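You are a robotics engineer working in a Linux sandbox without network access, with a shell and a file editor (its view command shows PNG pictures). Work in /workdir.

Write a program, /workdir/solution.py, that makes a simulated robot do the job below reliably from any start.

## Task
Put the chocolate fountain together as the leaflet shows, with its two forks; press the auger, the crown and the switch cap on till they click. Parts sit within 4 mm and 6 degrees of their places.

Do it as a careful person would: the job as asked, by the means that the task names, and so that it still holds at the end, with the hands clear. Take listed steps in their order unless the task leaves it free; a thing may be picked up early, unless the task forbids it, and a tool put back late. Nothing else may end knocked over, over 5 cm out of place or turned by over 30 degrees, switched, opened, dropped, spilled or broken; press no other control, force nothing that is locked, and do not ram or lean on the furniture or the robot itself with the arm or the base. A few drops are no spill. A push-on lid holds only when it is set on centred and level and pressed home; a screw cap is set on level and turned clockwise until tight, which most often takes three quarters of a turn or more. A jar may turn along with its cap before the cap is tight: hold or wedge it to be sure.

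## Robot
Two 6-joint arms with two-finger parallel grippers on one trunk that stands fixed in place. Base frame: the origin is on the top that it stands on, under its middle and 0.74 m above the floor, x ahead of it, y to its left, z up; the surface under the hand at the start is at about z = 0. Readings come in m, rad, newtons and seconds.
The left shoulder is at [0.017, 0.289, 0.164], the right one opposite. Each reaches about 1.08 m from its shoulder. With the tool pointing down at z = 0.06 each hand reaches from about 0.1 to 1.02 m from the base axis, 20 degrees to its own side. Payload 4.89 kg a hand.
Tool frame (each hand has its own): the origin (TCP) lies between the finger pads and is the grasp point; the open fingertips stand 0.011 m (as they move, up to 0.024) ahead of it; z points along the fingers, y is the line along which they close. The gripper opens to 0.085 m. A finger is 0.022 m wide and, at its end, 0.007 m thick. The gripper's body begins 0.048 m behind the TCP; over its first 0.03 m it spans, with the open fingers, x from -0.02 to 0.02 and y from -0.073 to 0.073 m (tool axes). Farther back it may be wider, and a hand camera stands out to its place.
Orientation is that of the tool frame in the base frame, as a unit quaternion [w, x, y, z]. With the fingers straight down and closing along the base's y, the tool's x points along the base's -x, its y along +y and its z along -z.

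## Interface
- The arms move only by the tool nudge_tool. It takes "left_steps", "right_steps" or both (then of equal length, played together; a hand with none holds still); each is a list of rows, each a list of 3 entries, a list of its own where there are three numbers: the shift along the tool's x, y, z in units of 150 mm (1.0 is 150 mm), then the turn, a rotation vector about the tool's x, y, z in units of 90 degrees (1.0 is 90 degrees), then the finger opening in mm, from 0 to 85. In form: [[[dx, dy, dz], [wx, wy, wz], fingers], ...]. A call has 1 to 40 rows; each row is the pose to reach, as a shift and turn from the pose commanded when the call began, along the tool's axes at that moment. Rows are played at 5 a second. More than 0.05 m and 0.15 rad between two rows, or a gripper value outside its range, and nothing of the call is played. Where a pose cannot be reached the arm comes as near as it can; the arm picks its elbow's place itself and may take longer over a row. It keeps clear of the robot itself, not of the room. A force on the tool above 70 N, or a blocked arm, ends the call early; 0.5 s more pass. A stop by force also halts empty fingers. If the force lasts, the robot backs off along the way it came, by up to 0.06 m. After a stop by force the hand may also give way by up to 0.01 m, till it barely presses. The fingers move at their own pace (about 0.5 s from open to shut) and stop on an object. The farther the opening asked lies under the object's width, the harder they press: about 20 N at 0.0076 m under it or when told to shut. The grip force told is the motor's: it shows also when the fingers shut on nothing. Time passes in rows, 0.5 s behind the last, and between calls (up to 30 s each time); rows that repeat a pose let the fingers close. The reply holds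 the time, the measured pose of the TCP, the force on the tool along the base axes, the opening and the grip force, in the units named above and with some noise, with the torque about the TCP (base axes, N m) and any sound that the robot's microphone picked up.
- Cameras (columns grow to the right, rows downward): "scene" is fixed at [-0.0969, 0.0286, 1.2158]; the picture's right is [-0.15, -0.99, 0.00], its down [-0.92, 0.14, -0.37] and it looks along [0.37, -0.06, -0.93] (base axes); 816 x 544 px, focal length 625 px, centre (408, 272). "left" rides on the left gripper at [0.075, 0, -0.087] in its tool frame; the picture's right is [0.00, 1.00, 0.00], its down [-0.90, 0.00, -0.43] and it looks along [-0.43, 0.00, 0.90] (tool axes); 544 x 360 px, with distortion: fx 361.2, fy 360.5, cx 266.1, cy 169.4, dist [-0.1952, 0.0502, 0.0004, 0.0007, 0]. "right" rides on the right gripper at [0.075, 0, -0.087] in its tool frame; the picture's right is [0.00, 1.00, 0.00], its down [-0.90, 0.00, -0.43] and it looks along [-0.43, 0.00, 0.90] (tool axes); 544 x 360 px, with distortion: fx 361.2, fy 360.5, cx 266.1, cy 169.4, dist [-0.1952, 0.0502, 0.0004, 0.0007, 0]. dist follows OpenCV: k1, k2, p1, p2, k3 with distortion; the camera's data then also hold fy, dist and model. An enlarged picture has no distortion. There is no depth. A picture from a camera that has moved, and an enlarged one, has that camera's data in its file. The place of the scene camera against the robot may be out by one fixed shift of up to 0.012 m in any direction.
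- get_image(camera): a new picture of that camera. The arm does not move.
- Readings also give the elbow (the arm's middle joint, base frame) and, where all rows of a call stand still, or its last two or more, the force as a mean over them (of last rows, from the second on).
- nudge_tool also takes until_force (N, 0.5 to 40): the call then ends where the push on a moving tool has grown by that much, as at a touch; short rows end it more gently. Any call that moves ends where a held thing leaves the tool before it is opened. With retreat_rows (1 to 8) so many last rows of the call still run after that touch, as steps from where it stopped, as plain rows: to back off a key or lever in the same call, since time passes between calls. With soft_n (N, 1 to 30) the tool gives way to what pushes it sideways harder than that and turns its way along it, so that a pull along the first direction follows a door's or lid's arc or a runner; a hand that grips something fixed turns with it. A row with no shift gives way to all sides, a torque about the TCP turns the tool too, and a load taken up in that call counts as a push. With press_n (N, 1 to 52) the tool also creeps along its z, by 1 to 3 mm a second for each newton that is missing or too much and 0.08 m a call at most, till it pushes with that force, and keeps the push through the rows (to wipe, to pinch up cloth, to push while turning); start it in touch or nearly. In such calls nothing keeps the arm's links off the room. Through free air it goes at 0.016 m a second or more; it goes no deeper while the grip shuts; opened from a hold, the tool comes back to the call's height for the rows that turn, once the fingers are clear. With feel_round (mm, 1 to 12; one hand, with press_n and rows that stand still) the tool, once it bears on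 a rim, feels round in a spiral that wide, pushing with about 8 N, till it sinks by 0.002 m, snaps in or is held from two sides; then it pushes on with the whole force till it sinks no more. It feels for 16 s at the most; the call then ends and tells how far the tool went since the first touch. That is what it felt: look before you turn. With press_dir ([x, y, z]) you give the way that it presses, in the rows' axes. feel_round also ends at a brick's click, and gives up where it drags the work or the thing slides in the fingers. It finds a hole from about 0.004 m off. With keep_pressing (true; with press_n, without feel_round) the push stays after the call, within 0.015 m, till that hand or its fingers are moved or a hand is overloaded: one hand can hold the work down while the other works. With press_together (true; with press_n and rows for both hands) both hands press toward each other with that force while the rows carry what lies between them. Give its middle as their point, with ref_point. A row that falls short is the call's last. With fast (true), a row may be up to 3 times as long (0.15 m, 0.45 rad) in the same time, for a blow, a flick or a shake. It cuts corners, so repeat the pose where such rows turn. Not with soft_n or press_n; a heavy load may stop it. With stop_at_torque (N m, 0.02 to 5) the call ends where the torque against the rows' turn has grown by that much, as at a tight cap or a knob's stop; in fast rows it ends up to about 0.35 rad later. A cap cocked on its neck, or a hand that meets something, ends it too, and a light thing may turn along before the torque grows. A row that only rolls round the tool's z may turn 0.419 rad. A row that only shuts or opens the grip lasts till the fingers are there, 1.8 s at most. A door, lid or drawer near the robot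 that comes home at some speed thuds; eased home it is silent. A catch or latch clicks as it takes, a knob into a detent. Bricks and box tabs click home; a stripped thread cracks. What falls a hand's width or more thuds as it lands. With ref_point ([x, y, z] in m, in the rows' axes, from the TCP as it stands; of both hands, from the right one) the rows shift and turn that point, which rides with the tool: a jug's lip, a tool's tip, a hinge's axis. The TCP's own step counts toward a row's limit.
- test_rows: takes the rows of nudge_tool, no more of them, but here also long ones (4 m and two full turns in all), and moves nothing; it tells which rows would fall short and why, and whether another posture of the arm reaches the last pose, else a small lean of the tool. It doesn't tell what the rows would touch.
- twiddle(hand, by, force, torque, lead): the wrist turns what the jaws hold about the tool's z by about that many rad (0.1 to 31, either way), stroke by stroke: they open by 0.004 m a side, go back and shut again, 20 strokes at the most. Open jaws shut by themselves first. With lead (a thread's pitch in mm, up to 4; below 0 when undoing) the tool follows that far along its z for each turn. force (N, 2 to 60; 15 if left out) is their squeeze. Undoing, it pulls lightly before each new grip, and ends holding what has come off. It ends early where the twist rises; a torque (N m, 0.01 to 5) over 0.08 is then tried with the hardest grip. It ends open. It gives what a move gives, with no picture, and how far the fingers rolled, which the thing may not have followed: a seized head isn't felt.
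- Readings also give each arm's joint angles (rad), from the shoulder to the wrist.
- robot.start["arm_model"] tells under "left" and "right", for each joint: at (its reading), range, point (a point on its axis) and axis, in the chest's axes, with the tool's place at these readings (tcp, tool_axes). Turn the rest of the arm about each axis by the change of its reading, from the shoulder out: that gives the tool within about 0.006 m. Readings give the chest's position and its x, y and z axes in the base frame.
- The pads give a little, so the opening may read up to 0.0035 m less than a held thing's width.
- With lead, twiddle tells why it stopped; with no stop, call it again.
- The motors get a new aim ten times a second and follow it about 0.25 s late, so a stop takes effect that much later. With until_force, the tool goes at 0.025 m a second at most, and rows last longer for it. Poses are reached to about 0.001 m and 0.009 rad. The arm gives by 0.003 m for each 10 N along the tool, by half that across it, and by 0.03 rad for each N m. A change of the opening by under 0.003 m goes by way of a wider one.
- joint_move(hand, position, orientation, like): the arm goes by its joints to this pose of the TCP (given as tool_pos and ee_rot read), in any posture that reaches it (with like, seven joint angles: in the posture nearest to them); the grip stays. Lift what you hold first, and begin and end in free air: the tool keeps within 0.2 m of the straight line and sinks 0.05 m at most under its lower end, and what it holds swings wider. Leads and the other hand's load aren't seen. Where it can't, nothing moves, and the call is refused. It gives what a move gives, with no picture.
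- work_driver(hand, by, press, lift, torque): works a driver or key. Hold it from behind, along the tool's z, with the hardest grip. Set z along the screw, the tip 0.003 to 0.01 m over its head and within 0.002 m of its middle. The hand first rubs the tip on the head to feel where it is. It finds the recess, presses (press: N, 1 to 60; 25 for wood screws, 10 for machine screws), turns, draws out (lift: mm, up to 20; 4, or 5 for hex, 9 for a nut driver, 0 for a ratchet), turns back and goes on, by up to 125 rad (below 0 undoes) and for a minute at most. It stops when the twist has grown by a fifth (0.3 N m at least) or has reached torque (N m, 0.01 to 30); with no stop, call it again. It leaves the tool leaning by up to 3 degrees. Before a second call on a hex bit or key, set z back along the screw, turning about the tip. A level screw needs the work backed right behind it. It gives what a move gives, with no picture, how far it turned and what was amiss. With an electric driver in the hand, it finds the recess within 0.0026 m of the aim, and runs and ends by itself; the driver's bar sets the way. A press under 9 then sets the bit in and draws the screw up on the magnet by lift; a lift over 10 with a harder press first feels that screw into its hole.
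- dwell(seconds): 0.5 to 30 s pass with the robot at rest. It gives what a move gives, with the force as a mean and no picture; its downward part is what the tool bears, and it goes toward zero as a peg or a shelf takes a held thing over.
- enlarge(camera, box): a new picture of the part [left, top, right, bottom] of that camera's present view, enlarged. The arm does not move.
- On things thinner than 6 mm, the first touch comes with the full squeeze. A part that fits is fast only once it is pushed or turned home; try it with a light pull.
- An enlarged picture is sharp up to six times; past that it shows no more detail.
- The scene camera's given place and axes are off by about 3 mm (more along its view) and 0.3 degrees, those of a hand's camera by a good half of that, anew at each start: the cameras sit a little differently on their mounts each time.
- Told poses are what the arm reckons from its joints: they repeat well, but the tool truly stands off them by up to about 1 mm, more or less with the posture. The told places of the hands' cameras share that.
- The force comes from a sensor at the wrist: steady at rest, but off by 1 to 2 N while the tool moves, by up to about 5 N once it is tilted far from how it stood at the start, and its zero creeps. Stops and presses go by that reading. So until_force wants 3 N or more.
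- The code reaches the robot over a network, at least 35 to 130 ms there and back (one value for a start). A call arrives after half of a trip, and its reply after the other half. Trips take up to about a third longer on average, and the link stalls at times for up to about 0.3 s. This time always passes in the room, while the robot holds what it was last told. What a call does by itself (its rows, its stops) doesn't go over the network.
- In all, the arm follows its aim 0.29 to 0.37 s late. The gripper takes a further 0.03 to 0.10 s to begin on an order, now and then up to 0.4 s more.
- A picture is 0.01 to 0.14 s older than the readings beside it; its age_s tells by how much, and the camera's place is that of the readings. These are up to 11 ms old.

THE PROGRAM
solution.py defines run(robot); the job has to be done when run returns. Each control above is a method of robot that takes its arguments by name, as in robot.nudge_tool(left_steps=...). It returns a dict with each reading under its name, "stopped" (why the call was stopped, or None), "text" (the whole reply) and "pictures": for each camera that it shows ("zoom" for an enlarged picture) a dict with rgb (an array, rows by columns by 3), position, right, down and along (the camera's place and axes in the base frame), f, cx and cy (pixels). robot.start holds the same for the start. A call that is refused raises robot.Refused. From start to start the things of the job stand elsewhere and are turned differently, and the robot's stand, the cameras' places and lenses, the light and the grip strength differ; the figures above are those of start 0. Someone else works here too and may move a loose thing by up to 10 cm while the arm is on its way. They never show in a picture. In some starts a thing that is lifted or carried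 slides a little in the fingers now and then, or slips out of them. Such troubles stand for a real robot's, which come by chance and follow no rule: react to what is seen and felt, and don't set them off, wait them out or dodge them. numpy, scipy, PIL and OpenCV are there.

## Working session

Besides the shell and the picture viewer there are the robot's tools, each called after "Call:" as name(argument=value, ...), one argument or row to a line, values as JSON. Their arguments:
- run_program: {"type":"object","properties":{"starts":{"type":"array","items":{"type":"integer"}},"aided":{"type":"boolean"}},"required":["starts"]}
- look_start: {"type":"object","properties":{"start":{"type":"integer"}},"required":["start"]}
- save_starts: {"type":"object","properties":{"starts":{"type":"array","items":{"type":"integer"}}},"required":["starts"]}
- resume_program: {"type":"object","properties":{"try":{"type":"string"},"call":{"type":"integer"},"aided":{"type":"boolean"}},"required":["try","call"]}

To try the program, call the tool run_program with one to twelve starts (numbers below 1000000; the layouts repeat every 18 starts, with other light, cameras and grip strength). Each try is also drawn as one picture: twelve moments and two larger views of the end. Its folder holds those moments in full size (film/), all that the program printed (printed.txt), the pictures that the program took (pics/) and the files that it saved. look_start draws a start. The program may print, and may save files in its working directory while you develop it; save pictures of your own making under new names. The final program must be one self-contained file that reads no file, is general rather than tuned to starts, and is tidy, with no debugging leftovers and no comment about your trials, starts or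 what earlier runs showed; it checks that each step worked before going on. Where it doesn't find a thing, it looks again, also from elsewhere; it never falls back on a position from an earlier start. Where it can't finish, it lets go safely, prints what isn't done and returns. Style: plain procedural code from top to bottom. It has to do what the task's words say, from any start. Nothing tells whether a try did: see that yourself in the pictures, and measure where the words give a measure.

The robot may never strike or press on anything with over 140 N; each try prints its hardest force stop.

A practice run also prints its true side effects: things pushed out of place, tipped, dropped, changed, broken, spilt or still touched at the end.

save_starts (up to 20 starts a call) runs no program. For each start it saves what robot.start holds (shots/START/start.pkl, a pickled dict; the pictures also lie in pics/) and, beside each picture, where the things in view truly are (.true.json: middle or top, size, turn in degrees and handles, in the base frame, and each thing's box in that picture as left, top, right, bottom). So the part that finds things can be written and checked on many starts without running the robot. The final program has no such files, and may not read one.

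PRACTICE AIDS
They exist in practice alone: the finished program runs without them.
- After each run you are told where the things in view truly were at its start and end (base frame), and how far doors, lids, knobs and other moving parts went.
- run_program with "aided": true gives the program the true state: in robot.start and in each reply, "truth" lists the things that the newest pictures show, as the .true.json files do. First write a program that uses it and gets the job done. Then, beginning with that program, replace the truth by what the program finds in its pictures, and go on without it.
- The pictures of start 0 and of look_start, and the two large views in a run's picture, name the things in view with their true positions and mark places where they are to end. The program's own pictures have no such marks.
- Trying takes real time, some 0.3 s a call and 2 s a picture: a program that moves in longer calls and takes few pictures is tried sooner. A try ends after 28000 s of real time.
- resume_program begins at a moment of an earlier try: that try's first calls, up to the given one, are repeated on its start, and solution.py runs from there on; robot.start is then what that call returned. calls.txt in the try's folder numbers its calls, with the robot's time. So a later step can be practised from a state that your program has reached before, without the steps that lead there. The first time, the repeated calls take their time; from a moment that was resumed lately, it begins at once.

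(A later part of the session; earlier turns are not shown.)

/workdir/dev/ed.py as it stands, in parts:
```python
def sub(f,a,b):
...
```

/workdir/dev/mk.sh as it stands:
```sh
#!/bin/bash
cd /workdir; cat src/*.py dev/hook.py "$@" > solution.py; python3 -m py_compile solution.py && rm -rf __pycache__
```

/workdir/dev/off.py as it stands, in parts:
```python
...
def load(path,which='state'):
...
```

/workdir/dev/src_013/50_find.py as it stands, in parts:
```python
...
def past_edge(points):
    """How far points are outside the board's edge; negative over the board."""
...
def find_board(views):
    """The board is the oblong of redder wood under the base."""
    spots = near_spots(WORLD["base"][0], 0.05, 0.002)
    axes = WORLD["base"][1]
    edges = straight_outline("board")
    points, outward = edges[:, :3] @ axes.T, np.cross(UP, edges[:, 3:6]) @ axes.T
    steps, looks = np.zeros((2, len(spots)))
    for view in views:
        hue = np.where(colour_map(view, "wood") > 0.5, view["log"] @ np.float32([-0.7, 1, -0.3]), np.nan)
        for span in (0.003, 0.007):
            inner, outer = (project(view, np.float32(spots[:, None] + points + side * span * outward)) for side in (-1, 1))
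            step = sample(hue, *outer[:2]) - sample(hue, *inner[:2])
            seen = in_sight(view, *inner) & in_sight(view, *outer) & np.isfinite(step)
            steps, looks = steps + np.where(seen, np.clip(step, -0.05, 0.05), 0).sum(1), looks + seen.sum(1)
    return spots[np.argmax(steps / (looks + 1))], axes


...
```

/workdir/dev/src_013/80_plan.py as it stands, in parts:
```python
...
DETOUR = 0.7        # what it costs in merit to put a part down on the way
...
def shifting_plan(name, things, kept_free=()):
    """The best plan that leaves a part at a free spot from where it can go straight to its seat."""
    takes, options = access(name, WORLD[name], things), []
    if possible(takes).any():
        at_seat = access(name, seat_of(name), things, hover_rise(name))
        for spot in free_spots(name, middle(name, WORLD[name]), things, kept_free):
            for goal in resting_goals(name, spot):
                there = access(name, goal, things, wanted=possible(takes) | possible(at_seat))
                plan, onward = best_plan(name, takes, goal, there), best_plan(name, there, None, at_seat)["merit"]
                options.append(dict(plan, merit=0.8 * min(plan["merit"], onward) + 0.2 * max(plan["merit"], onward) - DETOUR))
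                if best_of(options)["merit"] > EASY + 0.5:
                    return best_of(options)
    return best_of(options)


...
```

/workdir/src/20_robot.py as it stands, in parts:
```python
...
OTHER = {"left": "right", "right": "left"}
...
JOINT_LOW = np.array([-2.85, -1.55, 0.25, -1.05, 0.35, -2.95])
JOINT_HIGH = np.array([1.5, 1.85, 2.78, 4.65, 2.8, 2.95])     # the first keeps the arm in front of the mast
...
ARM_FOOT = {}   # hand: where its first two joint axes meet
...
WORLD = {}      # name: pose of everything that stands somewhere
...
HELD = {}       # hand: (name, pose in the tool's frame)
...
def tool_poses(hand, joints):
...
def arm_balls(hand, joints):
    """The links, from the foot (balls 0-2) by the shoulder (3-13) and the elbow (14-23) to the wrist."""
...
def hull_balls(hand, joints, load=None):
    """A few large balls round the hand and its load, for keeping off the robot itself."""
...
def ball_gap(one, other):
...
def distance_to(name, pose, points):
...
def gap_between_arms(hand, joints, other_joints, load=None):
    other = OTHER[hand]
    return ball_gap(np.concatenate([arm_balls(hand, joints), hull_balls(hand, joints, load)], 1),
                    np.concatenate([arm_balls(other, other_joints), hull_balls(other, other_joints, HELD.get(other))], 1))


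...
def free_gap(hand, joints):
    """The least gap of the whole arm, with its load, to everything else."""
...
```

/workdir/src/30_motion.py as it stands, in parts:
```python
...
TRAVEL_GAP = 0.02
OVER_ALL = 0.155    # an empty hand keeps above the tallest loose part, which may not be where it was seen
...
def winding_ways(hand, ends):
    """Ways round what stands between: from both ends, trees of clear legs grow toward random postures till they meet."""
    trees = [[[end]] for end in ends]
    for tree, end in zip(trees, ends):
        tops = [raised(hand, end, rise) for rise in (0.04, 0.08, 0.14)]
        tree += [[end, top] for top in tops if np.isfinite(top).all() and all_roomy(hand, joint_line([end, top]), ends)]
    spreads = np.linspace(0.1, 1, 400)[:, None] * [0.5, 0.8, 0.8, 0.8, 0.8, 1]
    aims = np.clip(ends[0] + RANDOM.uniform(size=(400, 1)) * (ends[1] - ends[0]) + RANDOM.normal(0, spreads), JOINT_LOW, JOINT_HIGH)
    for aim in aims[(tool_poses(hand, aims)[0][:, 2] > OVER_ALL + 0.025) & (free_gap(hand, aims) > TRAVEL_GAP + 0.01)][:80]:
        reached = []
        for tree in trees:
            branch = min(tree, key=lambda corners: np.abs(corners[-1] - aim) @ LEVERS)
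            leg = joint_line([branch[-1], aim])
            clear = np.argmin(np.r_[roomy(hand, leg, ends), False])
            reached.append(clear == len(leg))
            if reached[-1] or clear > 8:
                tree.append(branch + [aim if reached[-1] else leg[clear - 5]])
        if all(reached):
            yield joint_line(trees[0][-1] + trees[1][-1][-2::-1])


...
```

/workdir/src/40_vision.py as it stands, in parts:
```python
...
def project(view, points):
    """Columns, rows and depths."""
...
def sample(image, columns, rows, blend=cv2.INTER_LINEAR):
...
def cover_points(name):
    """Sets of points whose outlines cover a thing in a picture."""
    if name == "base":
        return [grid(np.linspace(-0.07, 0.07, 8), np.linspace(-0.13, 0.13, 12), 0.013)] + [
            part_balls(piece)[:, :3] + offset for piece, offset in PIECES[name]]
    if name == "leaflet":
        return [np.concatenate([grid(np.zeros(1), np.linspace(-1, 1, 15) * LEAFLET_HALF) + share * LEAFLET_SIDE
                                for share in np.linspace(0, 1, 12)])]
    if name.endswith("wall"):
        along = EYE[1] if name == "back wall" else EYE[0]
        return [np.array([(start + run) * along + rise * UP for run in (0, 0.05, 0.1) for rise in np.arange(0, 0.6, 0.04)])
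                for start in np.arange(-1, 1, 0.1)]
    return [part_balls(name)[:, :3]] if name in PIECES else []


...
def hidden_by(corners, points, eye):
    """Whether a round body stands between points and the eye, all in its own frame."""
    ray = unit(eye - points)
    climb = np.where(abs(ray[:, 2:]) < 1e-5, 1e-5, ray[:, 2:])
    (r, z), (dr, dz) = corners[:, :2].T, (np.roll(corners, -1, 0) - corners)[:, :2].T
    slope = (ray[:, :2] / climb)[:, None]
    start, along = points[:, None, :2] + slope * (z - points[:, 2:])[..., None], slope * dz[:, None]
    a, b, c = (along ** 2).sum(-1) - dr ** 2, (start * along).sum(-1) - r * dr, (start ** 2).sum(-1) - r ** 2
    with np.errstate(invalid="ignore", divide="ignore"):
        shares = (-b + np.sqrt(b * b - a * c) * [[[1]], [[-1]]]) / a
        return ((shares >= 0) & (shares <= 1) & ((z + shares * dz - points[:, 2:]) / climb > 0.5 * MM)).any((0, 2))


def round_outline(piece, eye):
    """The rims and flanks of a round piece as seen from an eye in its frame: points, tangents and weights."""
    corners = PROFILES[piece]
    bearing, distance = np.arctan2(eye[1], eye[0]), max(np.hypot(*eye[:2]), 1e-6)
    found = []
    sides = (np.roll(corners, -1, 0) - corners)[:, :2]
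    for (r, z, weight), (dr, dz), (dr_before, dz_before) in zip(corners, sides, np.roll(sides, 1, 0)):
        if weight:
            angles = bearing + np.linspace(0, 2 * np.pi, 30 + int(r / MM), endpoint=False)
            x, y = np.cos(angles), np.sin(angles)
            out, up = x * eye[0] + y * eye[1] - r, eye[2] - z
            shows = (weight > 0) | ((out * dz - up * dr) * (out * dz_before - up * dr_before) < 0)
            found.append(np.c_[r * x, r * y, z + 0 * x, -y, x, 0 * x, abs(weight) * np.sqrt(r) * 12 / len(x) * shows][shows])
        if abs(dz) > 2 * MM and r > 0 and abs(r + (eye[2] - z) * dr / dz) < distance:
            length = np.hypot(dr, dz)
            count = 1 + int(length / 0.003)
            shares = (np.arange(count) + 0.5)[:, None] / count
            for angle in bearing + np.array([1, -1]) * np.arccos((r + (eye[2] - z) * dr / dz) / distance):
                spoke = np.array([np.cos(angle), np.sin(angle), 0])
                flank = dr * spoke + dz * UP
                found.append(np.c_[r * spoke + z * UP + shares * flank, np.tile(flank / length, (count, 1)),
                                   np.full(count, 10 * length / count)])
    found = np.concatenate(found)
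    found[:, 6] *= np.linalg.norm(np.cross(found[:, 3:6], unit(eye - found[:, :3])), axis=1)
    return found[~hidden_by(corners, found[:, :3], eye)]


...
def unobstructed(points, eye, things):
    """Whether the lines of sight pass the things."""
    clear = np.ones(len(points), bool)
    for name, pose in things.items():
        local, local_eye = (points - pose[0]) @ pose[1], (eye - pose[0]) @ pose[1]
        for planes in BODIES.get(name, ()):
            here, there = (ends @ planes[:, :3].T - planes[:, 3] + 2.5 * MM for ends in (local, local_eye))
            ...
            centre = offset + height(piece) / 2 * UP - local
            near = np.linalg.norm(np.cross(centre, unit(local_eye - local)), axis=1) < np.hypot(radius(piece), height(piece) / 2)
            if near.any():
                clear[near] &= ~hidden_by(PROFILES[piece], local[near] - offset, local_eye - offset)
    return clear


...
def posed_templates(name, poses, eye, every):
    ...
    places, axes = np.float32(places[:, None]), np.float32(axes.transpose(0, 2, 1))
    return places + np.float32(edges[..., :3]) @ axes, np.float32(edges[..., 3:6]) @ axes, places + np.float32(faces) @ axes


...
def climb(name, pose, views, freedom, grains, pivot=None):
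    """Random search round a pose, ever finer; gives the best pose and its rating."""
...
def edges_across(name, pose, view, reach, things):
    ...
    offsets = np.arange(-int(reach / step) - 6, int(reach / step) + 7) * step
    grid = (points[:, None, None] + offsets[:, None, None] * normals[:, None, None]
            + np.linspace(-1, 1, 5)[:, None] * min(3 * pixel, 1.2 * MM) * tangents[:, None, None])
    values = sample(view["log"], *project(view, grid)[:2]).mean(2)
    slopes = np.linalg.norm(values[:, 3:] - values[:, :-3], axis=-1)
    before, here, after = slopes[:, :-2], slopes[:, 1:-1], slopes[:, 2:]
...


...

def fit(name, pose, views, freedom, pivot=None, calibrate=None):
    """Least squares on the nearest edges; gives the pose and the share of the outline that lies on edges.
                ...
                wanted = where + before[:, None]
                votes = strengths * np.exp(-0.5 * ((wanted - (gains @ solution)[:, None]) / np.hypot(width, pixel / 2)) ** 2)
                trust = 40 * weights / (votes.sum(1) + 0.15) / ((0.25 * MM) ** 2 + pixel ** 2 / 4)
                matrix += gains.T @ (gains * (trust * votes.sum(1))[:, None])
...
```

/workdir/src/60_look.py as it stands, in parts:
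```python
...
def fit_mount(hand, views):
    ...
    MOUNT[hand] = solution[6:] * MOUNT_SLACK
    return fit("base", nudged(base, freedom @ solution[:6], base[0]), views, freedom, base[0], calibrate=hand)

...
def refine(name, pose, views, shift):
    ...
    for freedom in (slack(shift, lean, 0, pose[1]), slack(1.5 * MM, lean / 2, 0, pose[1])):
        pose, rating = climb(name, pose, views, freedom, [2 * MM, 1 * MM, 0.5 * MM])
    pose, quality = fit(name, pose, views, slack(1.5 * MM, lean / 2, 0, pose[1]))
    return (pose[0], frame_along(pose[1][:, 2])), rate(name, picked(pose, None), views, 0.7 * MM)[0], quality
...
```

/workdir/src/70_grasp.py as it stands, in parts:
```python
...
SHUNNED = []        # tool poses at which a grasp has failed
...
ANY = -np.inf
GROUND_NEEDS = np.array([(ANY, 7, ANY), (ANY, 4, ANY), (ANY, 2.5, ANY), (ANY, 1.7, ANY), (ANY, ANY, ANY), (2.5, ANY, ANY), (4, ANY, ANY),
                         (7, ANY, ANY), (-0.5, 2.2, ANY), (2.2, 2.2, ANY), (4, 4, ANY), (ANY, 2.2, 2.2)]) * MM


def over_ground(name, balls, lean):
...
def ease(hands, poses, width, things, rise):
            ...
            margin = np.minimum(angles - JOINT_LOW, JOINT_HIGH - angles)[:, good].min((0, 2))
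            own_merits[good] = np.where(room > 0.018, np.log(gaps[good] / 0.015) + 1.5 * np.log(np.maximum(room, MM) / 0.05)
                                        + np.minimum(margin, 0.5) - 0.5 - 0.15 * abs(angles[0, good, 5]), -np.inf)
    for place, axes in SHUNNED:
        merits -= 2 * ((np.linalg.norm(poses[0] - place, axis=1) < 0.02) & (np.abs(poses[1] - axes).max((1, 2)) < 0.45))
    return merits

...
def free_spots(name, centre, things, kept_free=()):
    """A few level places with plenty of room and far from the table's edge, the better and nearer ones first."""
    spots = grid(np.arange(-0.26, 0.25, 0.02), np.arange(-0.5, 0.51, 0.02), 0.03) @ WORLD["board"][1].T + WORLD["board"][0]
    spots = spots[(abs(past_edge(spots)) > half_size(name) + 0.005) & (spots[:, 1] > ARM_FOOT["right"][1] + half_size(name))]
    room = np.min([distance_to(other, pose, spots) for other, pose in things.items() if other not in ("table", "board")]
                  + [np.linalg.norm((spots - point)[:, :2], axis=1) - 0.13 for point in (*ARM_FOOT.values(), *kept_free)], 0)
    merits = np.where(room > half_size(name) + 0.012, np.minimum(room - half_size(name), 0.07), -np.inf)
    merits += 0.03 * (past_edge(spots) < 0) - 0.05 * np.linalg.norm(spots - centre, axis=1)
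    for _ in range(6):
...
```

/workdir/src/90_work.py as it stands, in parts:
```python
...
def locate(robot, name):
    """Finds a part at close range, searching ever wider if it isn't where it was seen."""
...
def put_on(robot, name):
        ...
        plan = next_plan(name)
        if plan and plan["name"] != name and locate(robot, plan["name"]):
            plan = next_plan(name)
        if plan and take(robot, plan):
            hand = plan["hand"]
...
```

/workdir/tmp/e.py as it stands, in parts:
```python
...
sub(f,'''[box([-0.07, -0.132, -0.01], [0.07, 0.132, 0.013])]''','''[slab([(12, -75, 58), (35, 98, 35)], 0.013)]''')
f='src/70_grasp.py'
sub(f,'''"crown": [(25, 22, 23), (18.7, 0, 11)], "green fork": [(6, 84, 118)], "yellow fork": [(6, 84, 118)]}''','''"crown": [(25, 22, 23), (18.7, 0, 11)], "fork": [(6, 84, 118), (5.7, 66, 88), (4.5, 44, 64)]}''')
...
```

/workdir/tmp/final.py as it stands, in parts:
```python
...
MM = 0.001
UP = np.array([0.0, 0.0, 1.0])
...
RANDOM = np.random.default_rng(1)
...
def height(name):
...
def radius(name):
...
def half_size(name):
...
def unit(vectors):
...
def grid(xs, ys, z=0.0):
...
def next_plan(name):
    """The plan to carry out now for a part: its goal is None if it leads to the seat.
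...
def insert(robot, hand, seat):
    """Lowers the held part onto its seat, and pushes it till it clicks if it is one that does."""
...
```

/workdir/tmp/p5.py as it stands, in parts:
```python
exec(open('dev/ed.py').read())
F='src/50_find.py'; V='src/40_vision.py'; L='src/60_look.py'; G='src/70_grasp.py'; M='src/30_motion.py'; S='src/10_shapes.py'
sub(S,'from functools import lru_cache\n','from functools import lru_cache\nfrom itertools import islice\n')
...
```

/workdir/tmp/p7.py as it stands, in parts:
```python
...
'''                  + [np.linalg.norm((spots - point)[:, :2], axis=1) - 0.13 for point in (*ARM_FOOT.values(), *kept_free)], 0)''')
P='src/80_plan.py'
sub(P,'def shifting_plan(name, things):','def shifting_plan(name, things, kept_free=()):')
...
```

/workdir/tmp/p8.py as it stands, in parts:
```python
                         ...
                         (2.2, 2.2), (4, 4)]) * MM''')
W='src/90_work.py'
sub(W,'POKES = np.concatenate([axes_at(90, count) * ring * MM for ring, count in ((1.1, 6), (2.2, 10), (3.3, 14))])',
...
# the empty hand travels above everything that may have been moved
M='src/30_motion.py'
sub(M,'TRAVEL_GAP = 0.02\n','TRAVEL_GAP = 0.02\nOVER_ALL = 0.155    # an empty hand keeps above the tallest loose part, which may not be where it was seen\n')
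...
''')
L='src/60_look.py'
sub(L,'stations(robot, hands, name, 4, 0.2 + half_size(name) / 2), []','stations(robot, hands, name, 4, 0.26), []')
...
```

View /workdir/start0/pics/000_scene.png

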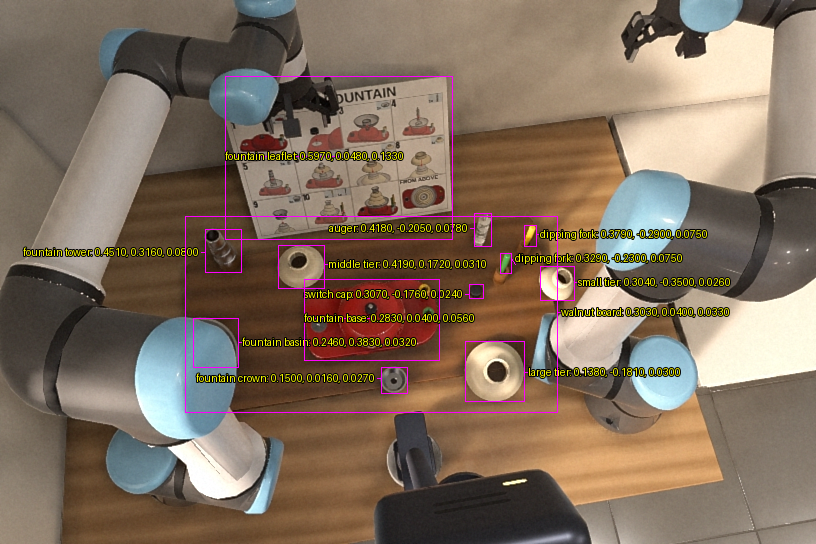

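```bash
cd /workdir && cat dev/ed.py; ls shots | tr '\n' ' '; ls shots/0 shots/0/pics; python3 - <<'E'
import json,glob
f=sorted(glob.glob('/workdir/shots/1/pics/*scene*true.json'))
print(f); print(open(f[0]).read()[:900])
E
```

```text
def sub(f,a,b):
    s=open(f).read(); assert a in s,(f,a); open(f,'w').write(s.replace(a,b))
def redef(f,name,new):
    import re
    s=open(f).read()
    m=re.search(r'^(@lru_cache\(None\)\n)?def '+name+r'\(.*?(?=^(def |@lru|# ----|[A-Z_]+ = )|\Z)',s,re.S|re.M); assert m,(f,name)
    open(f,'w').write(s[:m.start()]+(new.strip('\n')+'\n\n\n' if new else '')+s[m.end():])
0 1 10 11 12 13 14 15 16 17 2 3 4 5 6 7 8 9 shots/0:
pics
start.pkl

shots/0/pics:
000_left.json
000_left.png
000_left.true.json
000_right.json
000_right.png
000_right.true.json
000_scene.json
000_scene.png
000_scene.true.json
['/workdir/shots/1/pics/000_scene.true.json']
{"time_s": 0.0, "things": [{"name": "fountain basin", "centre": [0.239, 0.285, 0.032], "size": [0.163, 0.163, 0.034], "yaw": 175.0, "tilt": 0, "foot_top_z": [0.015, 0.049], "box": [192, 232, 243, 279]}, {"name": "fountain tower", "centre": [0.458, 0.287, 0.08], "size": [0.045, 0.045, 0.13], "yaw": -80.0, "tilt": 0, "foot_top_z": [0.015, 0.145], "box": [314, 203, 335, 243]}, {"name": "large tier", "centre": [0.263, -0.255, 0.031], "size": [0.117, 0.115, 0.032], "yaw": 33.0, "tilt": 0, "foot_top_z": [0.015, 0.047], "box": [323, 391, 393, 442]}, {"name": "middle tier", "centre": [0.47, 0.174, 0.031], "size": [0.097, 0.095, 0.032], "yaw": 90.0, "tilt": 0, "foot_top_z": [0.015, 0.047], "box": [330, 242, 374, 272]}, {"name": "small tier", "centre": [0.557, -0.249, 0.016], "size": [0.077, 0.075, 0.032], "yaw": 43.0, "tilt": 0, "foot_top_z": [0.0, 0.032], "box": [479, 341, 521, 375]}, {"name": "
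```

```bash
cd /workdir && python3 - <<'E'
import json,cv2,numpy as np
tiles=[]
for s in range(18):
    t=json.load(open(f'shots/{s}/pics/000_scene.true.json'))
    im=cv2.imread(f'shots/{s}/pics/000_scene.png')
    b=[x for x in t['things'] if x['name']=='fountain base']
    if not b: tiles.append(np.zeros((150,240,3),np.uint8)); continue
    b=b[0]; l,tp,r,bt=b['box']; print(s,b['centre'],b['yaw'],end=' | ')
    c=im[max(tp-8,0):bt+8,max(l-8,0):r+8]
    c=cv2.resize(c,(240,150),interpolation=cv2.INTER_CUBIC); cv2.putText(c,str(s),(3,15),0,0.5,(255,255,255),1); tiles.append(c)
cv2.imwrite('tmp/a.png',np.vstack([np.hstack(tiles[i:i+6]) for i in (0,6,12)]))
E
```

```text
0 [0.283, 0.04, 0.056] -90.0 | 1 [0.333, 0.04, 0.056] -90.0 | 2 [0.333, 0.04, 0.056] -90.0 | 3 [0.333, 0.04, 0.056] -90.0 | 4 [0.333, 0.09, 0.056] -90.0 | 5 [0.283, 0.04, 0.056] -90.0 | 6 [0.333, -0.06, 0.056] -90.0 | 7 [0.333, 0.04, 0.056] -90.0 | 8 [0.333, -0.01, 0.056] -90.0 | 9 [0.333, 0.04, 0.056] -90.0 | 10 [0.333, 0.04, 0.056] -90.0 | 11 [0.333, -0.06, 0.056] -90.0 | 12 [0.333, -0.06, 0.056] -90.0 | 13 [0.333, -0.06, 0.056] -90.0 | 14 [0.283, -0.01, 0.056] -90.0 | 16 [0.333, 0.04, 0.056] -90.0 | 17 [0.333, -0.06, 0.056] -90.0 | 
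```

View /workdir/tmp/a.png

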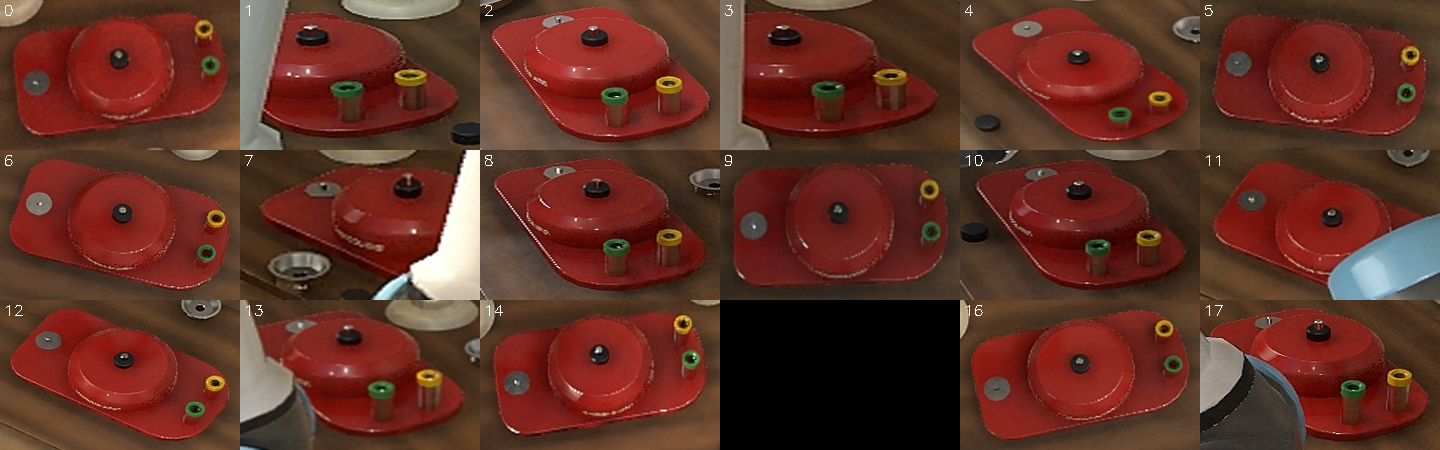

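```bash
cd /workdir && cp -r src dev/src_015 && python3 - <<'E'
import sys; sys.path.insert(0,'dev')
from ed import *
f='src/20_robot.py'
sub(f,'''    other = OTHER[hand]
    return ball_gap(np.concatenate([arm_balls(hand, joints), hull_balls(hand, joints, load)], 1),
                    np.concatenate([arm_balls(other, other_joints), hull_balls(other, other_joints, HELD.get(other))], 1))
''','''    arms = (hand, joints, load), (OTHER[hand], other_joints, HELD.get(OTHER[hand]))
    return ball_gap(*(np.concatenate([arm_balls(side, angles), hull_balls(side, angles, held)], 1)
                      for side, angles, held in arms))
''')
f='src/30_motion.py'
sub(f,'"""Ways round what stands between: from both ends, trees of clear legs grow toward random postures till they meet."""','"""Ways round what stands between: trees of clear legs grow from both ends, toward random postures."""')
sub(f,'''    aims = np.clip(ends[0] + RANDOM.uniform(size=(400, 1)) * (ends[1] - ends[0]) + RANDOM.normal(0, spreads), JOINT_LOW, JOINT_HIGH)
    for aim in aims[(tool_poses(hand, aims)[0][:, 2] > OVER_ALL + 0.025) & (free_gap(hand, aims) > TRAVEL_GAP + 0.01)][:80]:
''','''    aims = ends[0] + RANDOM.uniform(size=(400, 1)) * (ends[1] - ends[0]) + RANDOM.normal(0, spreads)
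    aims = np.clip(aims, JOINT_LOW, JOINT_HIGH)
    aims = aims[(tool_poses(hand, aims)[0][:, 2] > OVER_ALL + 0.025) & (free_gap(hand, aims) > TRAVEL_GAP + 0.01)]
    for aim in aims[:80]:
''')
f='src/40_vision.py'
sub(f,'''        return [np.array([(start + run) * along + rise * UP for run in (0, 0.05, 0.1) for rise in np.arange(0, 0.6, 0.04)])
                for start in np.arange(-1, 1, 0.1)]
''','''        strip = np.array([span * along + rise * UP for span in (0, 0.05, 0.1) for rise in np.arange(0, 0.6, 0.04)])
        return [strip + start * along for start in np.arange(-1, 1, 0.1)]
''')
sub(f,'''    climb = np.where(abs(ray[:, 2:]) < 1e-5, 1e-5, ray[:, 2:])''','''    rise = np.where(abs(ray[:, 2:]) < 1e-5, 1e-5, ray[:, 2:])''')
sub(f,'ray[:, :2] / climb','ray[:, :2] / rise')
sub(f,'points[:, 2:]) / climb > 0.5','points[:, 2:]) / rise > 0.5')
sub(f,'''            found.append(np.c_[r * x, r * y, z + 0 * x, -y, x, 0 * x, abs(weight) * np.sqrt(r) * 12 / len(x) * shows][shows])
''','''            weights = np.full(len(x), abs(weight) * np.sqrt(r) * 12 / len(x))
            found.append(np.c_[r * x, r * y, z + 0 * x, -y, x, 0 * x, weights][shows])
''')
sub(f,'''            near = np.linalg.norm(np.cross(centre, unit(local_eye - local)), axis=1) < np.hypot(radius(piece), height(piece) / 2)
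''','''            aside = np.linalg.norm(np.cross(centre, unit(local_eye - local)), axis=1)
            near = aside < np.hypot(radius(piece), height(piece) / 2)
''')
sub(f,'''    return places + np.float32(edges[..., :3]) @ axes, np.float32(edges[..., 3:6]) @ axes, places + np.float32(faces) @ axes
''','''    edges, faces = np.float32(edges), np.float32(faces)
    return places + edges[..., :3] @ axes, edges[..., 3:6] @ axes, places + faces @ axes
''')
sub(f,'''    grid = (points[:, None, None] + offsets[:, None, None] * normals[:, None, None]
            + np.linspace(-1, 1, 5)[:, None] * min(3 * pixel, 1.2 * MM) * tangents[:, None, None])
    values = sample(view["log"], *project(view, grid)[:2]).mean(2)
''','''    probes = (points[:, None, None] + offsets[:, None, None] * normals[:, None, None]
              + np.linspace(-1, 1, 5)[:, None] * min(3 * pixel, 1.2 * MM) * tangents[:, None, None])
    values = sample(view["log"], *project(view, probes)[:2]).mean(2)
''')
sub(f,'''                votes = strengths * np.exp(-0.5 * ((wanted - (gains @ solution)[:, None]) / np.hypot(width, pixel / 2)) ** 2)
''','''                misses = (wanted - (gains @ solution)[:, None]) / np.hypot(width, pixel / 2)
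                votes = strengths * np.exp(-0.5 * misses ** 2)
''')
s=open(f).read()
a=s.index('def fit(name'); s=s[:a]+s[a:].replace('calibrate','mount_of'); open(f,'w').write(s)
sub('src/60_look.py','calibrate=hand','mount_of=hand')
sub('src/60_look.py','        pose, rating = climb(name, pose, views, freedom, [2 * MM, 1 * MM, 0.5 * MM])\n','        pose = climb(name, pose, views, freedom, [2 * MM, 1 * MM, 0.5 * MM])[0]\n')
f='src/50_find.py'
sub(f,'''            inner, outer = (project(view, np.float32(spots[:, None] + points + side * span * outward)) for side in (-1, 1))
''','''            inner, outer = (project(view, np.float32(spots[:, None] + points + way * outward)) for way in (-span, span))
''')
f='src/70_grasp.py'
sub(f,'''GROUND_NEEDS = np.array([(ANY, 7, ANY), (ANY, 4, ANY), (ANY, 2.5, ANY), (ANY, 1.7, ANY), (ANY, ANY, ANY), (2.5, ANY, ANY), (4, ANY, ANY),
                         (7, ANY, ANY), (-0.5, 2.2, ANY), (2.2, 2.2, ANY), (4, 4, ANY), (ANY, 2.2, 2.2)]) * MM
''','''GROUND_NEEDS = np.array([(ANY, 7, ANY), (ANY, 4, ANY), (ANY, 2.5, ANY), (ANY, 1.7, ANY), (ANY, ANY, ANY),
                         (2.5, ANY, ANY), (4, ANY, ANY), (7, ANY, ANY), (-0.5, 2.2, ANY), (2.2, 2.2, ANY),
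                         (4, 4, ANY), (ANY, 2.2, 2.2)]) * MM
''')
sub(f,'''            own_merits[good] = np.where(room > 0.018, np.log(gaps[good] / 0.015) + 1.5 * np.log(np.maximum(room, MM) / 0.05)
                                        + np.minimum(margin, 0.5) - 0.5 - 0.15 * abs(angles[0, good, 5]), -np.inf)
    for place, axes in SHUNNED:
        merits -= 2 * ((np.linalg.norm(poses[0] - place, axis=1) < 0.02) & (np.abs(poses[1] - axes).max((1, 2)) < 0.45))
''','''            space = np.log(gaps[good] / 0.015) + 1.5 * np.log(np.maximum(room, MM) / 0.05)
            posture = np.minimum(margin, 0.5) - 0.5 - 0.15 * abs(angles[0, good, 5])
            own_merits[good] = np.where(room > 0.018, space + posture, -np.inf)
    for place, axes in SHUNNED:
        merits -= 2 * ((np.linalg.norm(poses[0] - place, axis=1) < 0.02) & (np.abs(poses[1] - axes).max((1, 2)) < 0.45))
''')
sub(f,'''    spots = grid(np.arange(-0.26, 0.25, 0.02), np.arange(-0.5, 0.51, 0.02), 0.03) @ WORLD["board"][1].T + WORLD["board"][0]
    spots = spots[(abs(past_edge(spots)) > half_size(name) + 0.005) & (spots[:, 1] > ARM_FOOT["right"][1] + half_size(name))]
    room = np.min([distance_to(other, pose, spots) for other, pose in things.items() if other not in ("table", "board")]
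                  + [np.linalg.norm((spots - point)[:, :2], axis=1) - 0.13 for point in (*ARM_FOOT.values(), *kept_free)], 0)
    merits = np.where(room > half_size(name) + 0.012, np.minimum(room - half_size(name), 0.07), -np.inf)
''','''    size, board = half_size(name), WORLD["board"]
    spots = board[0] + grid(np.arange(-0.26, 0.25, 0.02), np.arange(-0.5, 0.51, 0.02), 0.03) @ board[1].T
    spots = spots[(abs(past_edge(spots)) > size + 0.005) & (spots[:, 1] > ARM_FOOT["right"][1] + size)]
    gaps = [distance_to(other, pose, spots) for other, pose in things.items() if other not in ("table", "board")]
    gaps += [np.linalg.norm((spots - point)[:, :2], axis=1) - 0.13 for point in (*ARM_FOOT.values(), *kept_free)]
    room = np.min(gaps, 0) - size
    merits = np.where(room > 0.012, np.minimum(room, 0.07), -np.inf)
''')
f='src/80_plan.py'
sub(f,'''                options.append(dict(plan, merit=0.8 * min(plan["merit"], onward) + 0.2 * max(plan["merit"], onward) - DETOUR))
''','''                worse, better = sorted([plan["merit"], onward])
                options.append(dict(plan, merit=0.8 * worse + 0.2 * better - DETOUR))
''')
E
awk 'length>120 {print FILENAME": "FNR": "length}' src/*.py; sed -n '/^def fit(/,/^    things/p' src/40_vision.py; cat dev/mc.py | head -80
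```

```text
def fit(name, pose, views, freedom, pivot=None, mount_of=None):
    """Least squares on the nearest edges; gives the pose and the share of the outline that lies on edges.

    Each picture may be a little off by itself.  With `mount_of` (a hand), that camera's mount is fitted as well."""
    pivot = pivot_of(name, pose) if pivot is None else pivot
    things = {**WORLD, **{held: compose(tool_now(hand), grip) for hand, (held, grip) in HELD.items()}}
exec(open('/workdir/dev/t2.py').read().split("if __name__")[0])
def tipped(name,spot,rng):
    """rests on the board's edge and the table"""
    d=(spot-WORLD['board'][0])[:2]; k=np.argmax(abs(d)-BOARD_HALF); out=np.r_[np.sign(d)*np.eye(2)[k],0]
    g={n:WORLD[n] for n in ('table','board')}; best=None
    P=PROFILES[name][:,:2]; a=np.linspace(0,6.28,60); 
    foot=P[P[:,1]<0.001][:,0].max()
    pts=np.concatenate([np.c_[r*np.cos(a),r*np.sin(a),z+0*a,0*a] for r,z in P])
    for lean in np.arange(0,45,1.):
        ax=out*np.sin(np.radians(lean))+UP*np.cos(np.radians(lean)); pose=(spot*[1,1,0]+0.06*UP-ax*height(name)/2,frame_along(ax))
        W=placed(pts,pose)[0,:,:3]; drop=(W[:,2]-BOARD_TOP*(past_edge(W)<0)).min()
        if best is None or drop>best[0]+1e-5: best=drop,lifted(pose,-drop)
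    return best[1]
def scenario(kind,name,seed):
    rng=np.random.default_rng(seed)
    while True:
        s=int(rng.integers(18)); true_world(s); B=WORLD['board'][0]
        for n in list(STEPS)[:list(STEPS).index(name)]: WORLD[n]=seat_of(n); MOUNTED.append(n)
        old=middle(name,WORLD.pop(name))
        for _ in range(50):
            if kind in('dropped','fell'):
                way=unit((seat_of(name)[0]-old)*[1,1,0]); spot=old+way*rng.uniform(0,0.1)+rng.normal(0,0.035,3)*[1,1,0]
                l=np.radians(steady_leans(name)[1] if kind=='fell' else 0); a=rng.uniform(0,6.28)
                pose=picked(resting_poses(name,spot[None],np.array([np.sin(l)*np.cos(a),np.sin(l)*np.sin(a),np.cos(l)])),0)
            elif kind=='moved':
                a=rng.uniform(0,6.28); spot=old+rng.uniform(0.05,0.1)*np.array([np.cos(a),np.sin(a),0])
                if abs(past_edge(spot))<radius(name)*0.7: continue
                pose=picked(resting_poses(name,spot[None],UP),0)
            else:
                spot=B+rng.uniform([-0.35,-0.55,0],[0.35,0.55,0]); e=past_edge(spot)
                if kind=='edge':
                    if not 0<e<0.8*radius(name): continue
                    pose=tipped(name,spot,rng)
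                else:
                    if not 0<e<(0.17 if name=='tower' else 0.07): continue
                    lean=steady_leans(name)[1 if kind=='lying' else 2]; a=rng.uniform(0,6.28); l=np.radians(lean)
                    pose=picked(resting_poses(name,spot[None],np.array([np.sin(l)*np.cos(a),np.sin(l)*np.sin(a),np.cos(l)])),0)
            if spot[1]<-0.44 or min(np.linalg.norm((spot-f)[:2]) for f in ARM_FOOT.values())<0.09+half_size(name): continue
            balls=placed(part_balls(name),pose)
            if gap_to({n:WORLD[n] for n in ('table','board')},balls)[0]<-0.0012: continue
            if gap_to(world_without('table','board'),balls)[0]<(0.002 if kind in('lying','dropped','fell') else 0.017): continue
            WORLD[name]=pose; return s
if __name__=='__main__':
  for arg in sys.argv[1:]:
    kind,name,a,b=arg.split(':'); name=name.replace('_',' '); bad=0; t0=time.time()
    for seed in range(int(a),int(b)):
        s=scenario(kind,name,seed); p=WORLD[name]; where='%s ax %s edge %.0f'%((middle(name,p)*1000).round().astype(int).tolist(),p[1][:,2].round(2).tolist(),past_edge(middle(name,p))*1000)
        o,ok=solve(name); bad+=not ok
        if os.environ.get('V'): print(seed,where,o,flush=True)
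        if not ok or o.count('->')>1: print(kind,name,seed,'L%d'%s,where,o,flush=True)
    print('==',kind,name,'failed',bad,'of',int(b)-int(a),'%.0fs'%(time.time()-t0),flush=True)
```

```bash
cd /workdir && ls runs | sed 's/_start.*//' | uniq -c | tr '\n' ' '; echo; grep -H -i "held\|left the tool\|leaves\|slip" runs/0{0[5-9],1[0-4]}_*/log.txt | cut -c1-260 | head -30; cat dev/sum.py
```

```text
      1 002       1 003       1 004       1 005       6 006       1 007       2 008       2 009       2 010      12 011       6 012      12 013       6 014       4 015 
runs/012_start36/log.txt: 169  300    > {} [354.3 -66.7 257.6] F [ 0.1 -0.4  1.2] o0.0 stopped in row 10 (left hand): the held thing left the tool; the commanded pose is now the measured one
runs/012_start36/log.txt: 169  303   travel  FAILED left stopped in row 10 (left hand): the held thing left the tool; the commanded pose is now the measured one 
runs/013_start24/log.txt: 140  248    > {} [ 452.4 -243.6  274.9] F [0.4 0.  0. ] o0.0 stopped in row 9 (right hand): the held thing left the tool; the commanded pose is now the measured one
runs/013_start24/log.txt: 140  250   travel  FAILED right stopped in row 9 (right hand): the held thing left the tool; the commanded pose is now the measured one 
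runs/013_start45/log.txt: 281  525     > {} [241.4 -81.3 154.3] F [ 0.3  1.  -0.2] o38.4 heard: thud / stopped in row 12 (left hand): the held thing left the tool; the commanded pose is now the measured one
runs/013_start45/log.txt: 281  529    travel  FAILED left stopped in row 12 (left hand): the held thing left the tool; the commanded pose is now the measured one 
runs/013_start50/log.txt: 196  354   > {} [ 125.5 -190.    87.1] F [-3.3  1.2 -0.3] o36.0 stopped in row 2 (left hand): the held thing left the tool; the commanded pose is now the measured one
runs/013_start50/log.txt: 196  355   travel  FAILED left stopped in row 2 (left hand): the held thing left the tool; the commanded pose is now the measured one 
runs/014_start67/log.txt: 138  244   > {} [229.4 202.7  73.6] F [ 1.2 -0.4 -1. ] o41.3 stopped in row 5 (left hand): the held thing left the tool; the commanded pose is now the measured one
runs/014_start69/log.txt: 123  227    > {} [274.  143.7 121. ] F [ 3.3 -1.2 -1.3] o13.6 stopped in row 23 (left hand): the held thing left the tool; the commanded pose is now the measured one
runs/014_start69/log.txt: 123  233   travel  FAILED left stopped in row 23 (left hand): the held thing left the tool; the commanded pose is now the measured one 
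runs/014_start69/log.txt: 457  817    > {} [316.6 -84.8 216.1] F [-0.4 -0.6 -0.6] o0.0 heard: thud / stopped in row 9 (left hand): the held thing left the tool; the commanded pose is now the measured one
runs/014_start69/log.txt: 457  820   travel  FAILED left stopped in row 9 (left hand): the held thing left the tool; the commanded pose is now the measured one 
import sys,glob,re
# prints only the irregular lines of logs
for run in sys.argv[1:]:
  for f in sorted(glob.glob(f'/workdir/runs/{run}*/log.txt')):
    print('---',f.split('/')[-2]); L=open(f).read().split('\n'); pokes=0
    for l in L:
        w=l.split()
        if len(w)<3: 
            if l.strip(): print(l[:200])
            continue
        k=w[2]; show=False
        if k=='bear_down':
            left=float(w[5]); show=left>3 or left<-2.5 or 'NOSTOP' in l or w[3] in('20N','30N') or 'thud' in l
            if show and w[3]=='4N' and left>4.5:
                pokes+=1; show=pokes<=3 or pokes%10==0
        elif k=='insert':
            show=pokes>0 or 'False' in l; l+=' pokes %d'%pokes; pokes=0
        elif k=='next_plan': show='goal None' not in l or float(re.search(r'(left|right) (-?[\d.]+)',l).group(2))<-0.3
        elif k=='examine': show='False' in l or float(re.search(r'\] t([\d.]+)',l).group(1))>20
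        elif k=='check_grip':
            q=[float(x) for x in re.findall(r' q([\d.]+)',l)]; show='False' in l or max(q)<0.38 or q[0]<max(q)-0.1
        elif k=='seat_seen':
            q=[float(x) for x in re.findall(r' q([\d.]+)',l)]; o=[float(x) for x in re.search(r'off \[(.*?)\]',l).group(1).split()]; show=max(q)<0.33 or max(map(abs,o))>2.2
        elif k=='seen_seated': show='False' in l or float(re.search(r' q([\d.]+)',l).group(1))<0.36
        elif k in('take','put_on'): show='False' in l
        elif k=='calibrate': show=float(re.search(r' q([\d.]+)',l).group(1))<0.45
        elif k=='survey': show=int(w[0])>40
        elif k=='find_parts': show=int(w[0])>70 and 0
        else: show=True
        if show: print(l[:210])grep: runs/00[5-9]_*/log.txt: No such file or directory
```

```bash
cd /workdir && python3 dev/sum.py 014 | cut -c1-200 | head -60
```

```text
--- 014_start59
  88  158   bear_down  4N left 7.0 at [-0.2 -0.3] F [-0.6 -0.6 -0.3] stop [] 
  90  160    bear_down  4N left 6.2 at [-0.4 -0.6] F [-0.3  0.2 -1.3] stop [] 
  93  164   poke_round  from 7.0 to 0.9 by [-1.  0.  0.] free [0.2 0.1 0. ] 
  94  166  insert  True off [-1.1 -1.2 -0.4]  pokes 2
 163  283  examine #25 left tower True mid [ -1.7 176.6  20.1] t95.0: r0.17 q0.22 t91, r0.38 q0.51 t97, r0.19 q0.19 t97, r0.19 q0.26 t97, r0.11 q0.16 t1, r0.19 q0.26 t95, r0.38 q0.40 t96, r0.38 q0.41 
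 163  283  next_plan #26 tower: tower right -1.4 tilt 90 goal [ 607.6 -340.6   25.8] t95.0 (31s)
 165  317   travel  FAILED right None 
 165  317   travel  FAILED right None 
 165  317  take #27 tower False open 67.3/39.0 F0 tower q0.18 d[ 0.6 -0.   0.1] | tower q0.15 d[-0.   0.1  0.9] | tower q0.23 d[0.1 0.7 0. ] (6s)
 171  333    test_rows right hand would fall short: row 24, 25 (row 24: the arm would meet the other arm; short by 0.011 m and 0.0 rad; no clear posture reaches the last pose from here; it does with t
 172  333    test_rows right hand would fall short: row 26, 27 (row 26: the arm would meet the other arm; short by 0.011 m and 0.0 rad; no clear posture reaches the last pose from here; it does with t
 173  333    test_rows right hand would fall short: row 27, 28 (row 27: the arm would meet the other arm; short by 0.011 m and 0.0 rad; no clear posture reaches the last pose from here; it does with t
 173  333   travel  FAILED right None 
 180  350   travel  FAILED right None 
 183  357    test_rows right hand would fall short: row 19, 20, 21 (row 19: the arm would meet the other arm; short by 0.012 m and 0.0 rad; no clear posture reaches the last pose from here)
 184  357    test_rows right hand would fall short: row 20, 21, 22 (row 20: the arm would meet the other arm; short by 0.011 m and 0.017 rad; no clear posture reaches the last pose from here)
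 185  357    test_rows right hand would fall short: row 20, 21, 22 (row 20: the arm would meet the other arm; short by 0.012 m and 0.0 rad; no clear posture reaches the last pose from here)
 185  357   travel  FAILED right None 
 186  357    test_rows right hand would fall short: row 18, 19, 20 (row 18: the arm would meet the other arm; short by 0.015 m and 0.017 rad; no clear posture reaches the last pose from here; it does 
 187  357    test_rows right hand would fall short: row 19, 20, 21 (row 19: the arm would meet the other arm; short by 0.024 m and 0.017 rad; no clear posture reaches the last pose from here; it does 
 188  357    test_rows right hand would fall short: row 18, 19, 20, 21 (row 18: the arm would meet the other arm; short by 0.006 m and 0.0 rad; no clear posture reaches the last pose from here; it doe
 188  357   travel  FAILED right None 
 189  357    test_rows right hand would fall short: row 18, 19, 20, 21 (row 18: the arm would meet the other arm; short by 0.01 m and 0.017 rad; no clear posture reaches the last pose from here; it do
 190  357    test_rows right hand would fall short: row 18, 19, 20, 21 (row 18: the arm would meet the other arm; short by 0.019 m and 0.017 rad; no clear posture reaches the last pose from here; it d
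 191  357    test_rows right hand would fall short: row 19, 20, 21, 22 (row 19: the arm would meet the other arm; short by 0.017 m and 0.017 rad; no clear posture reaches the last pose from here; it d
 191  357   travel  FAILED right None 
 192  357    test_rows right hand would fall short: row 19, 20, 21, 22, 23 (row 19: the arm would meet the other arm; short by 0.006 m and 0.0 rad; no clear posture reaches the last pose from here)
 193  357    test_rows right hand would fall short: row 19, 20, 21, 22, 23 (row 19: the arm would meet the other arm; short by 0.02 m and 0.017 rad; no clear posture reaches the last pose from here)
 194  357    test_rows right hand would fall short: row 22, 23, 24, 25, 26 (row 22: the arm would meet the other arm; short by 0.008 m and 0.0 rad; no clear posture reaches the last pose from here)
 194  357   travel  FAILED right None 
 200  366  examine #28 right tower True mid [ -1.9 176.7  20.1] t95.0: r0.38 q0.49 t95, r0.38 q0.49 t95, r0.20 q0.22 t95, r0.38 q0.49 t95, r0.13 q0.13 t95, r0.27 q0.30 t87, r0.39 q0.39 t96, r0.39 q0.3
 200  366  next_plan #29 tower: tower left -1.6 tilt 120 goal [ 268.8 -226.1   40.8] t95.0 (31s)
 219  442   bear_down  4N left 8.6 at [-0.3 -0.5] F [ 0.2 -0.6 -0.5] stop ['heard: snap'] 
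 223  451  set_down  True [ 268.8 -226.1   40.8] t95.0 (4s)
 253  483  survey #33  
 265  514  examine #34 right tower True mid [ 219.  -183.3   35.1] t95.0: r0.40 q0.44 t95, r0.40 q0.44 t95, r0.40 q0.44 t95, r0.23 q0.22 t89, r0.17 q0.18 t93, r0.18 q0.19 t93, r0.43 q0.52 t95, r0.43 q
 282  550    > {'until_force': 6} [286.4  26.6 143.9] F [ 1.4 -0.3  1.7] o39.5 stopped in row 33 (right hand): the force on the tool changed by as much as was asked; the commanded pose now lies on the
 282  557  insert  True off [0.6 0.5 0.2]  pokes 1
 291  572  next_plan #42 large tier: large tier right -0.4 tilt 40 goal None 
 338  666   bear_down  4N left 28.9 at [ 0.2 -0.4] F [ 0.2 -0.5  0.8] stop [] 
 340  668    bear_down  4N left 28.8 at [ 0.1 -0.3] F [-0.1 -0.1  0.6] stop [] 
 343  672    bear_down  4N left 28.4 at [0.4 0.1] F [-0.8  0.1  0.4] stop [] 
 355  689   poke_round  from 28.9 to 1.1 by [-0.5  0.9  0. ] free [-0.7 -0.4 -0. ] 
 355  689  insert  True off [-0.5  0.6  1.1]  pokes 6
 468  875 cpu 180 s
--- 014_start63
 107  194   check_grip #13 True grip [-9.3 -0.3 27.6] ty20.7 tx0.4 basin q0.57 d[ 0.6  0.1 -0.1] | basin q0.67 d[ 0.  -0.1 -0.1] 
 169  297    > {'until_force': 6} [334.3  39.3 176.3] F [-0.7  0.3 -0.1] o34.8 stopped in row 34 (left hand): the force on the tool changed by as much as was asked; the commanded pose now lies on the 
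 267  477  examine #53 right crown True mid [168.8 -15.2  21.2] t75.0: r0.16 q0.33 t89, r0.38 q0.77 t73, r0.18 q0.34 t113, r0.12 q0.23 t156, r0.19 q0.25 t117, r0.14 q0.26 t75, r0.41 q0.71 t74, r0.41 q
 267  477  next_plan #54 crown: crown left -1.1 tilt -80 goal [ 464.8 -174.2   33.2] t75.0 (14s)
 282  524   bear_down  4N left 13.3 at [0.1 0.1] F [ 0.7 -0.5  0. ] stop [] 
 286  533  set_down  True [ 464.8 -174.2   33.2] t75.0 
 312  580  insert  True off [ 0.2 -0.3 -0.2]  pokes 1
 330  608   check_grip #67 True grip [ -1.1  -0.6 119.6] ty1.2 tx0.3 green fork q0.60 d[-0.6  0.   0. ] | green fork q0.71 d[-0.1 -0.2  0. ] 
 369  678 cpu 92 s
--- 014_start66
  79  153  examine #4 left cap True mid [533.4 195.1  13. ] t90.0: r0.40 q0.70 t93, r0.39 q0.65 t95, r0.39 q0.65 t86, r0.38 q0.47 t49, r0.22 q0.34 t155, r0.39 q0.65 t86, r0.39 q0.68 t93, r0.39 q0.68 t
  79  153  next_plan #5 cap: cap left -1.0 tilt -90 goal [ 305.2 -394.9   28. ] t90.0 (14s)
  96  201   bear_down  4N left 6.2 at [-0.   0.4] F [0.1 0.  1.3] stop [] 
```

```bash
cd /workdir && python3 - <<'E'
import sys; sys.path.insert(0,'dev')
from ed import *
f='src/90_work.py'
sub(f,'''        if plan and plan["name"] != name and locate(robot, plan["name"]):
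            plan = next_plan(name)
''','''        if plan and plan["name"] != name:
            plan = locate(robot, plan["name"]) and name in WORLD and next_plan(name)
''')
E
dev/mk.sh && echo ok
```

```text
ok
```

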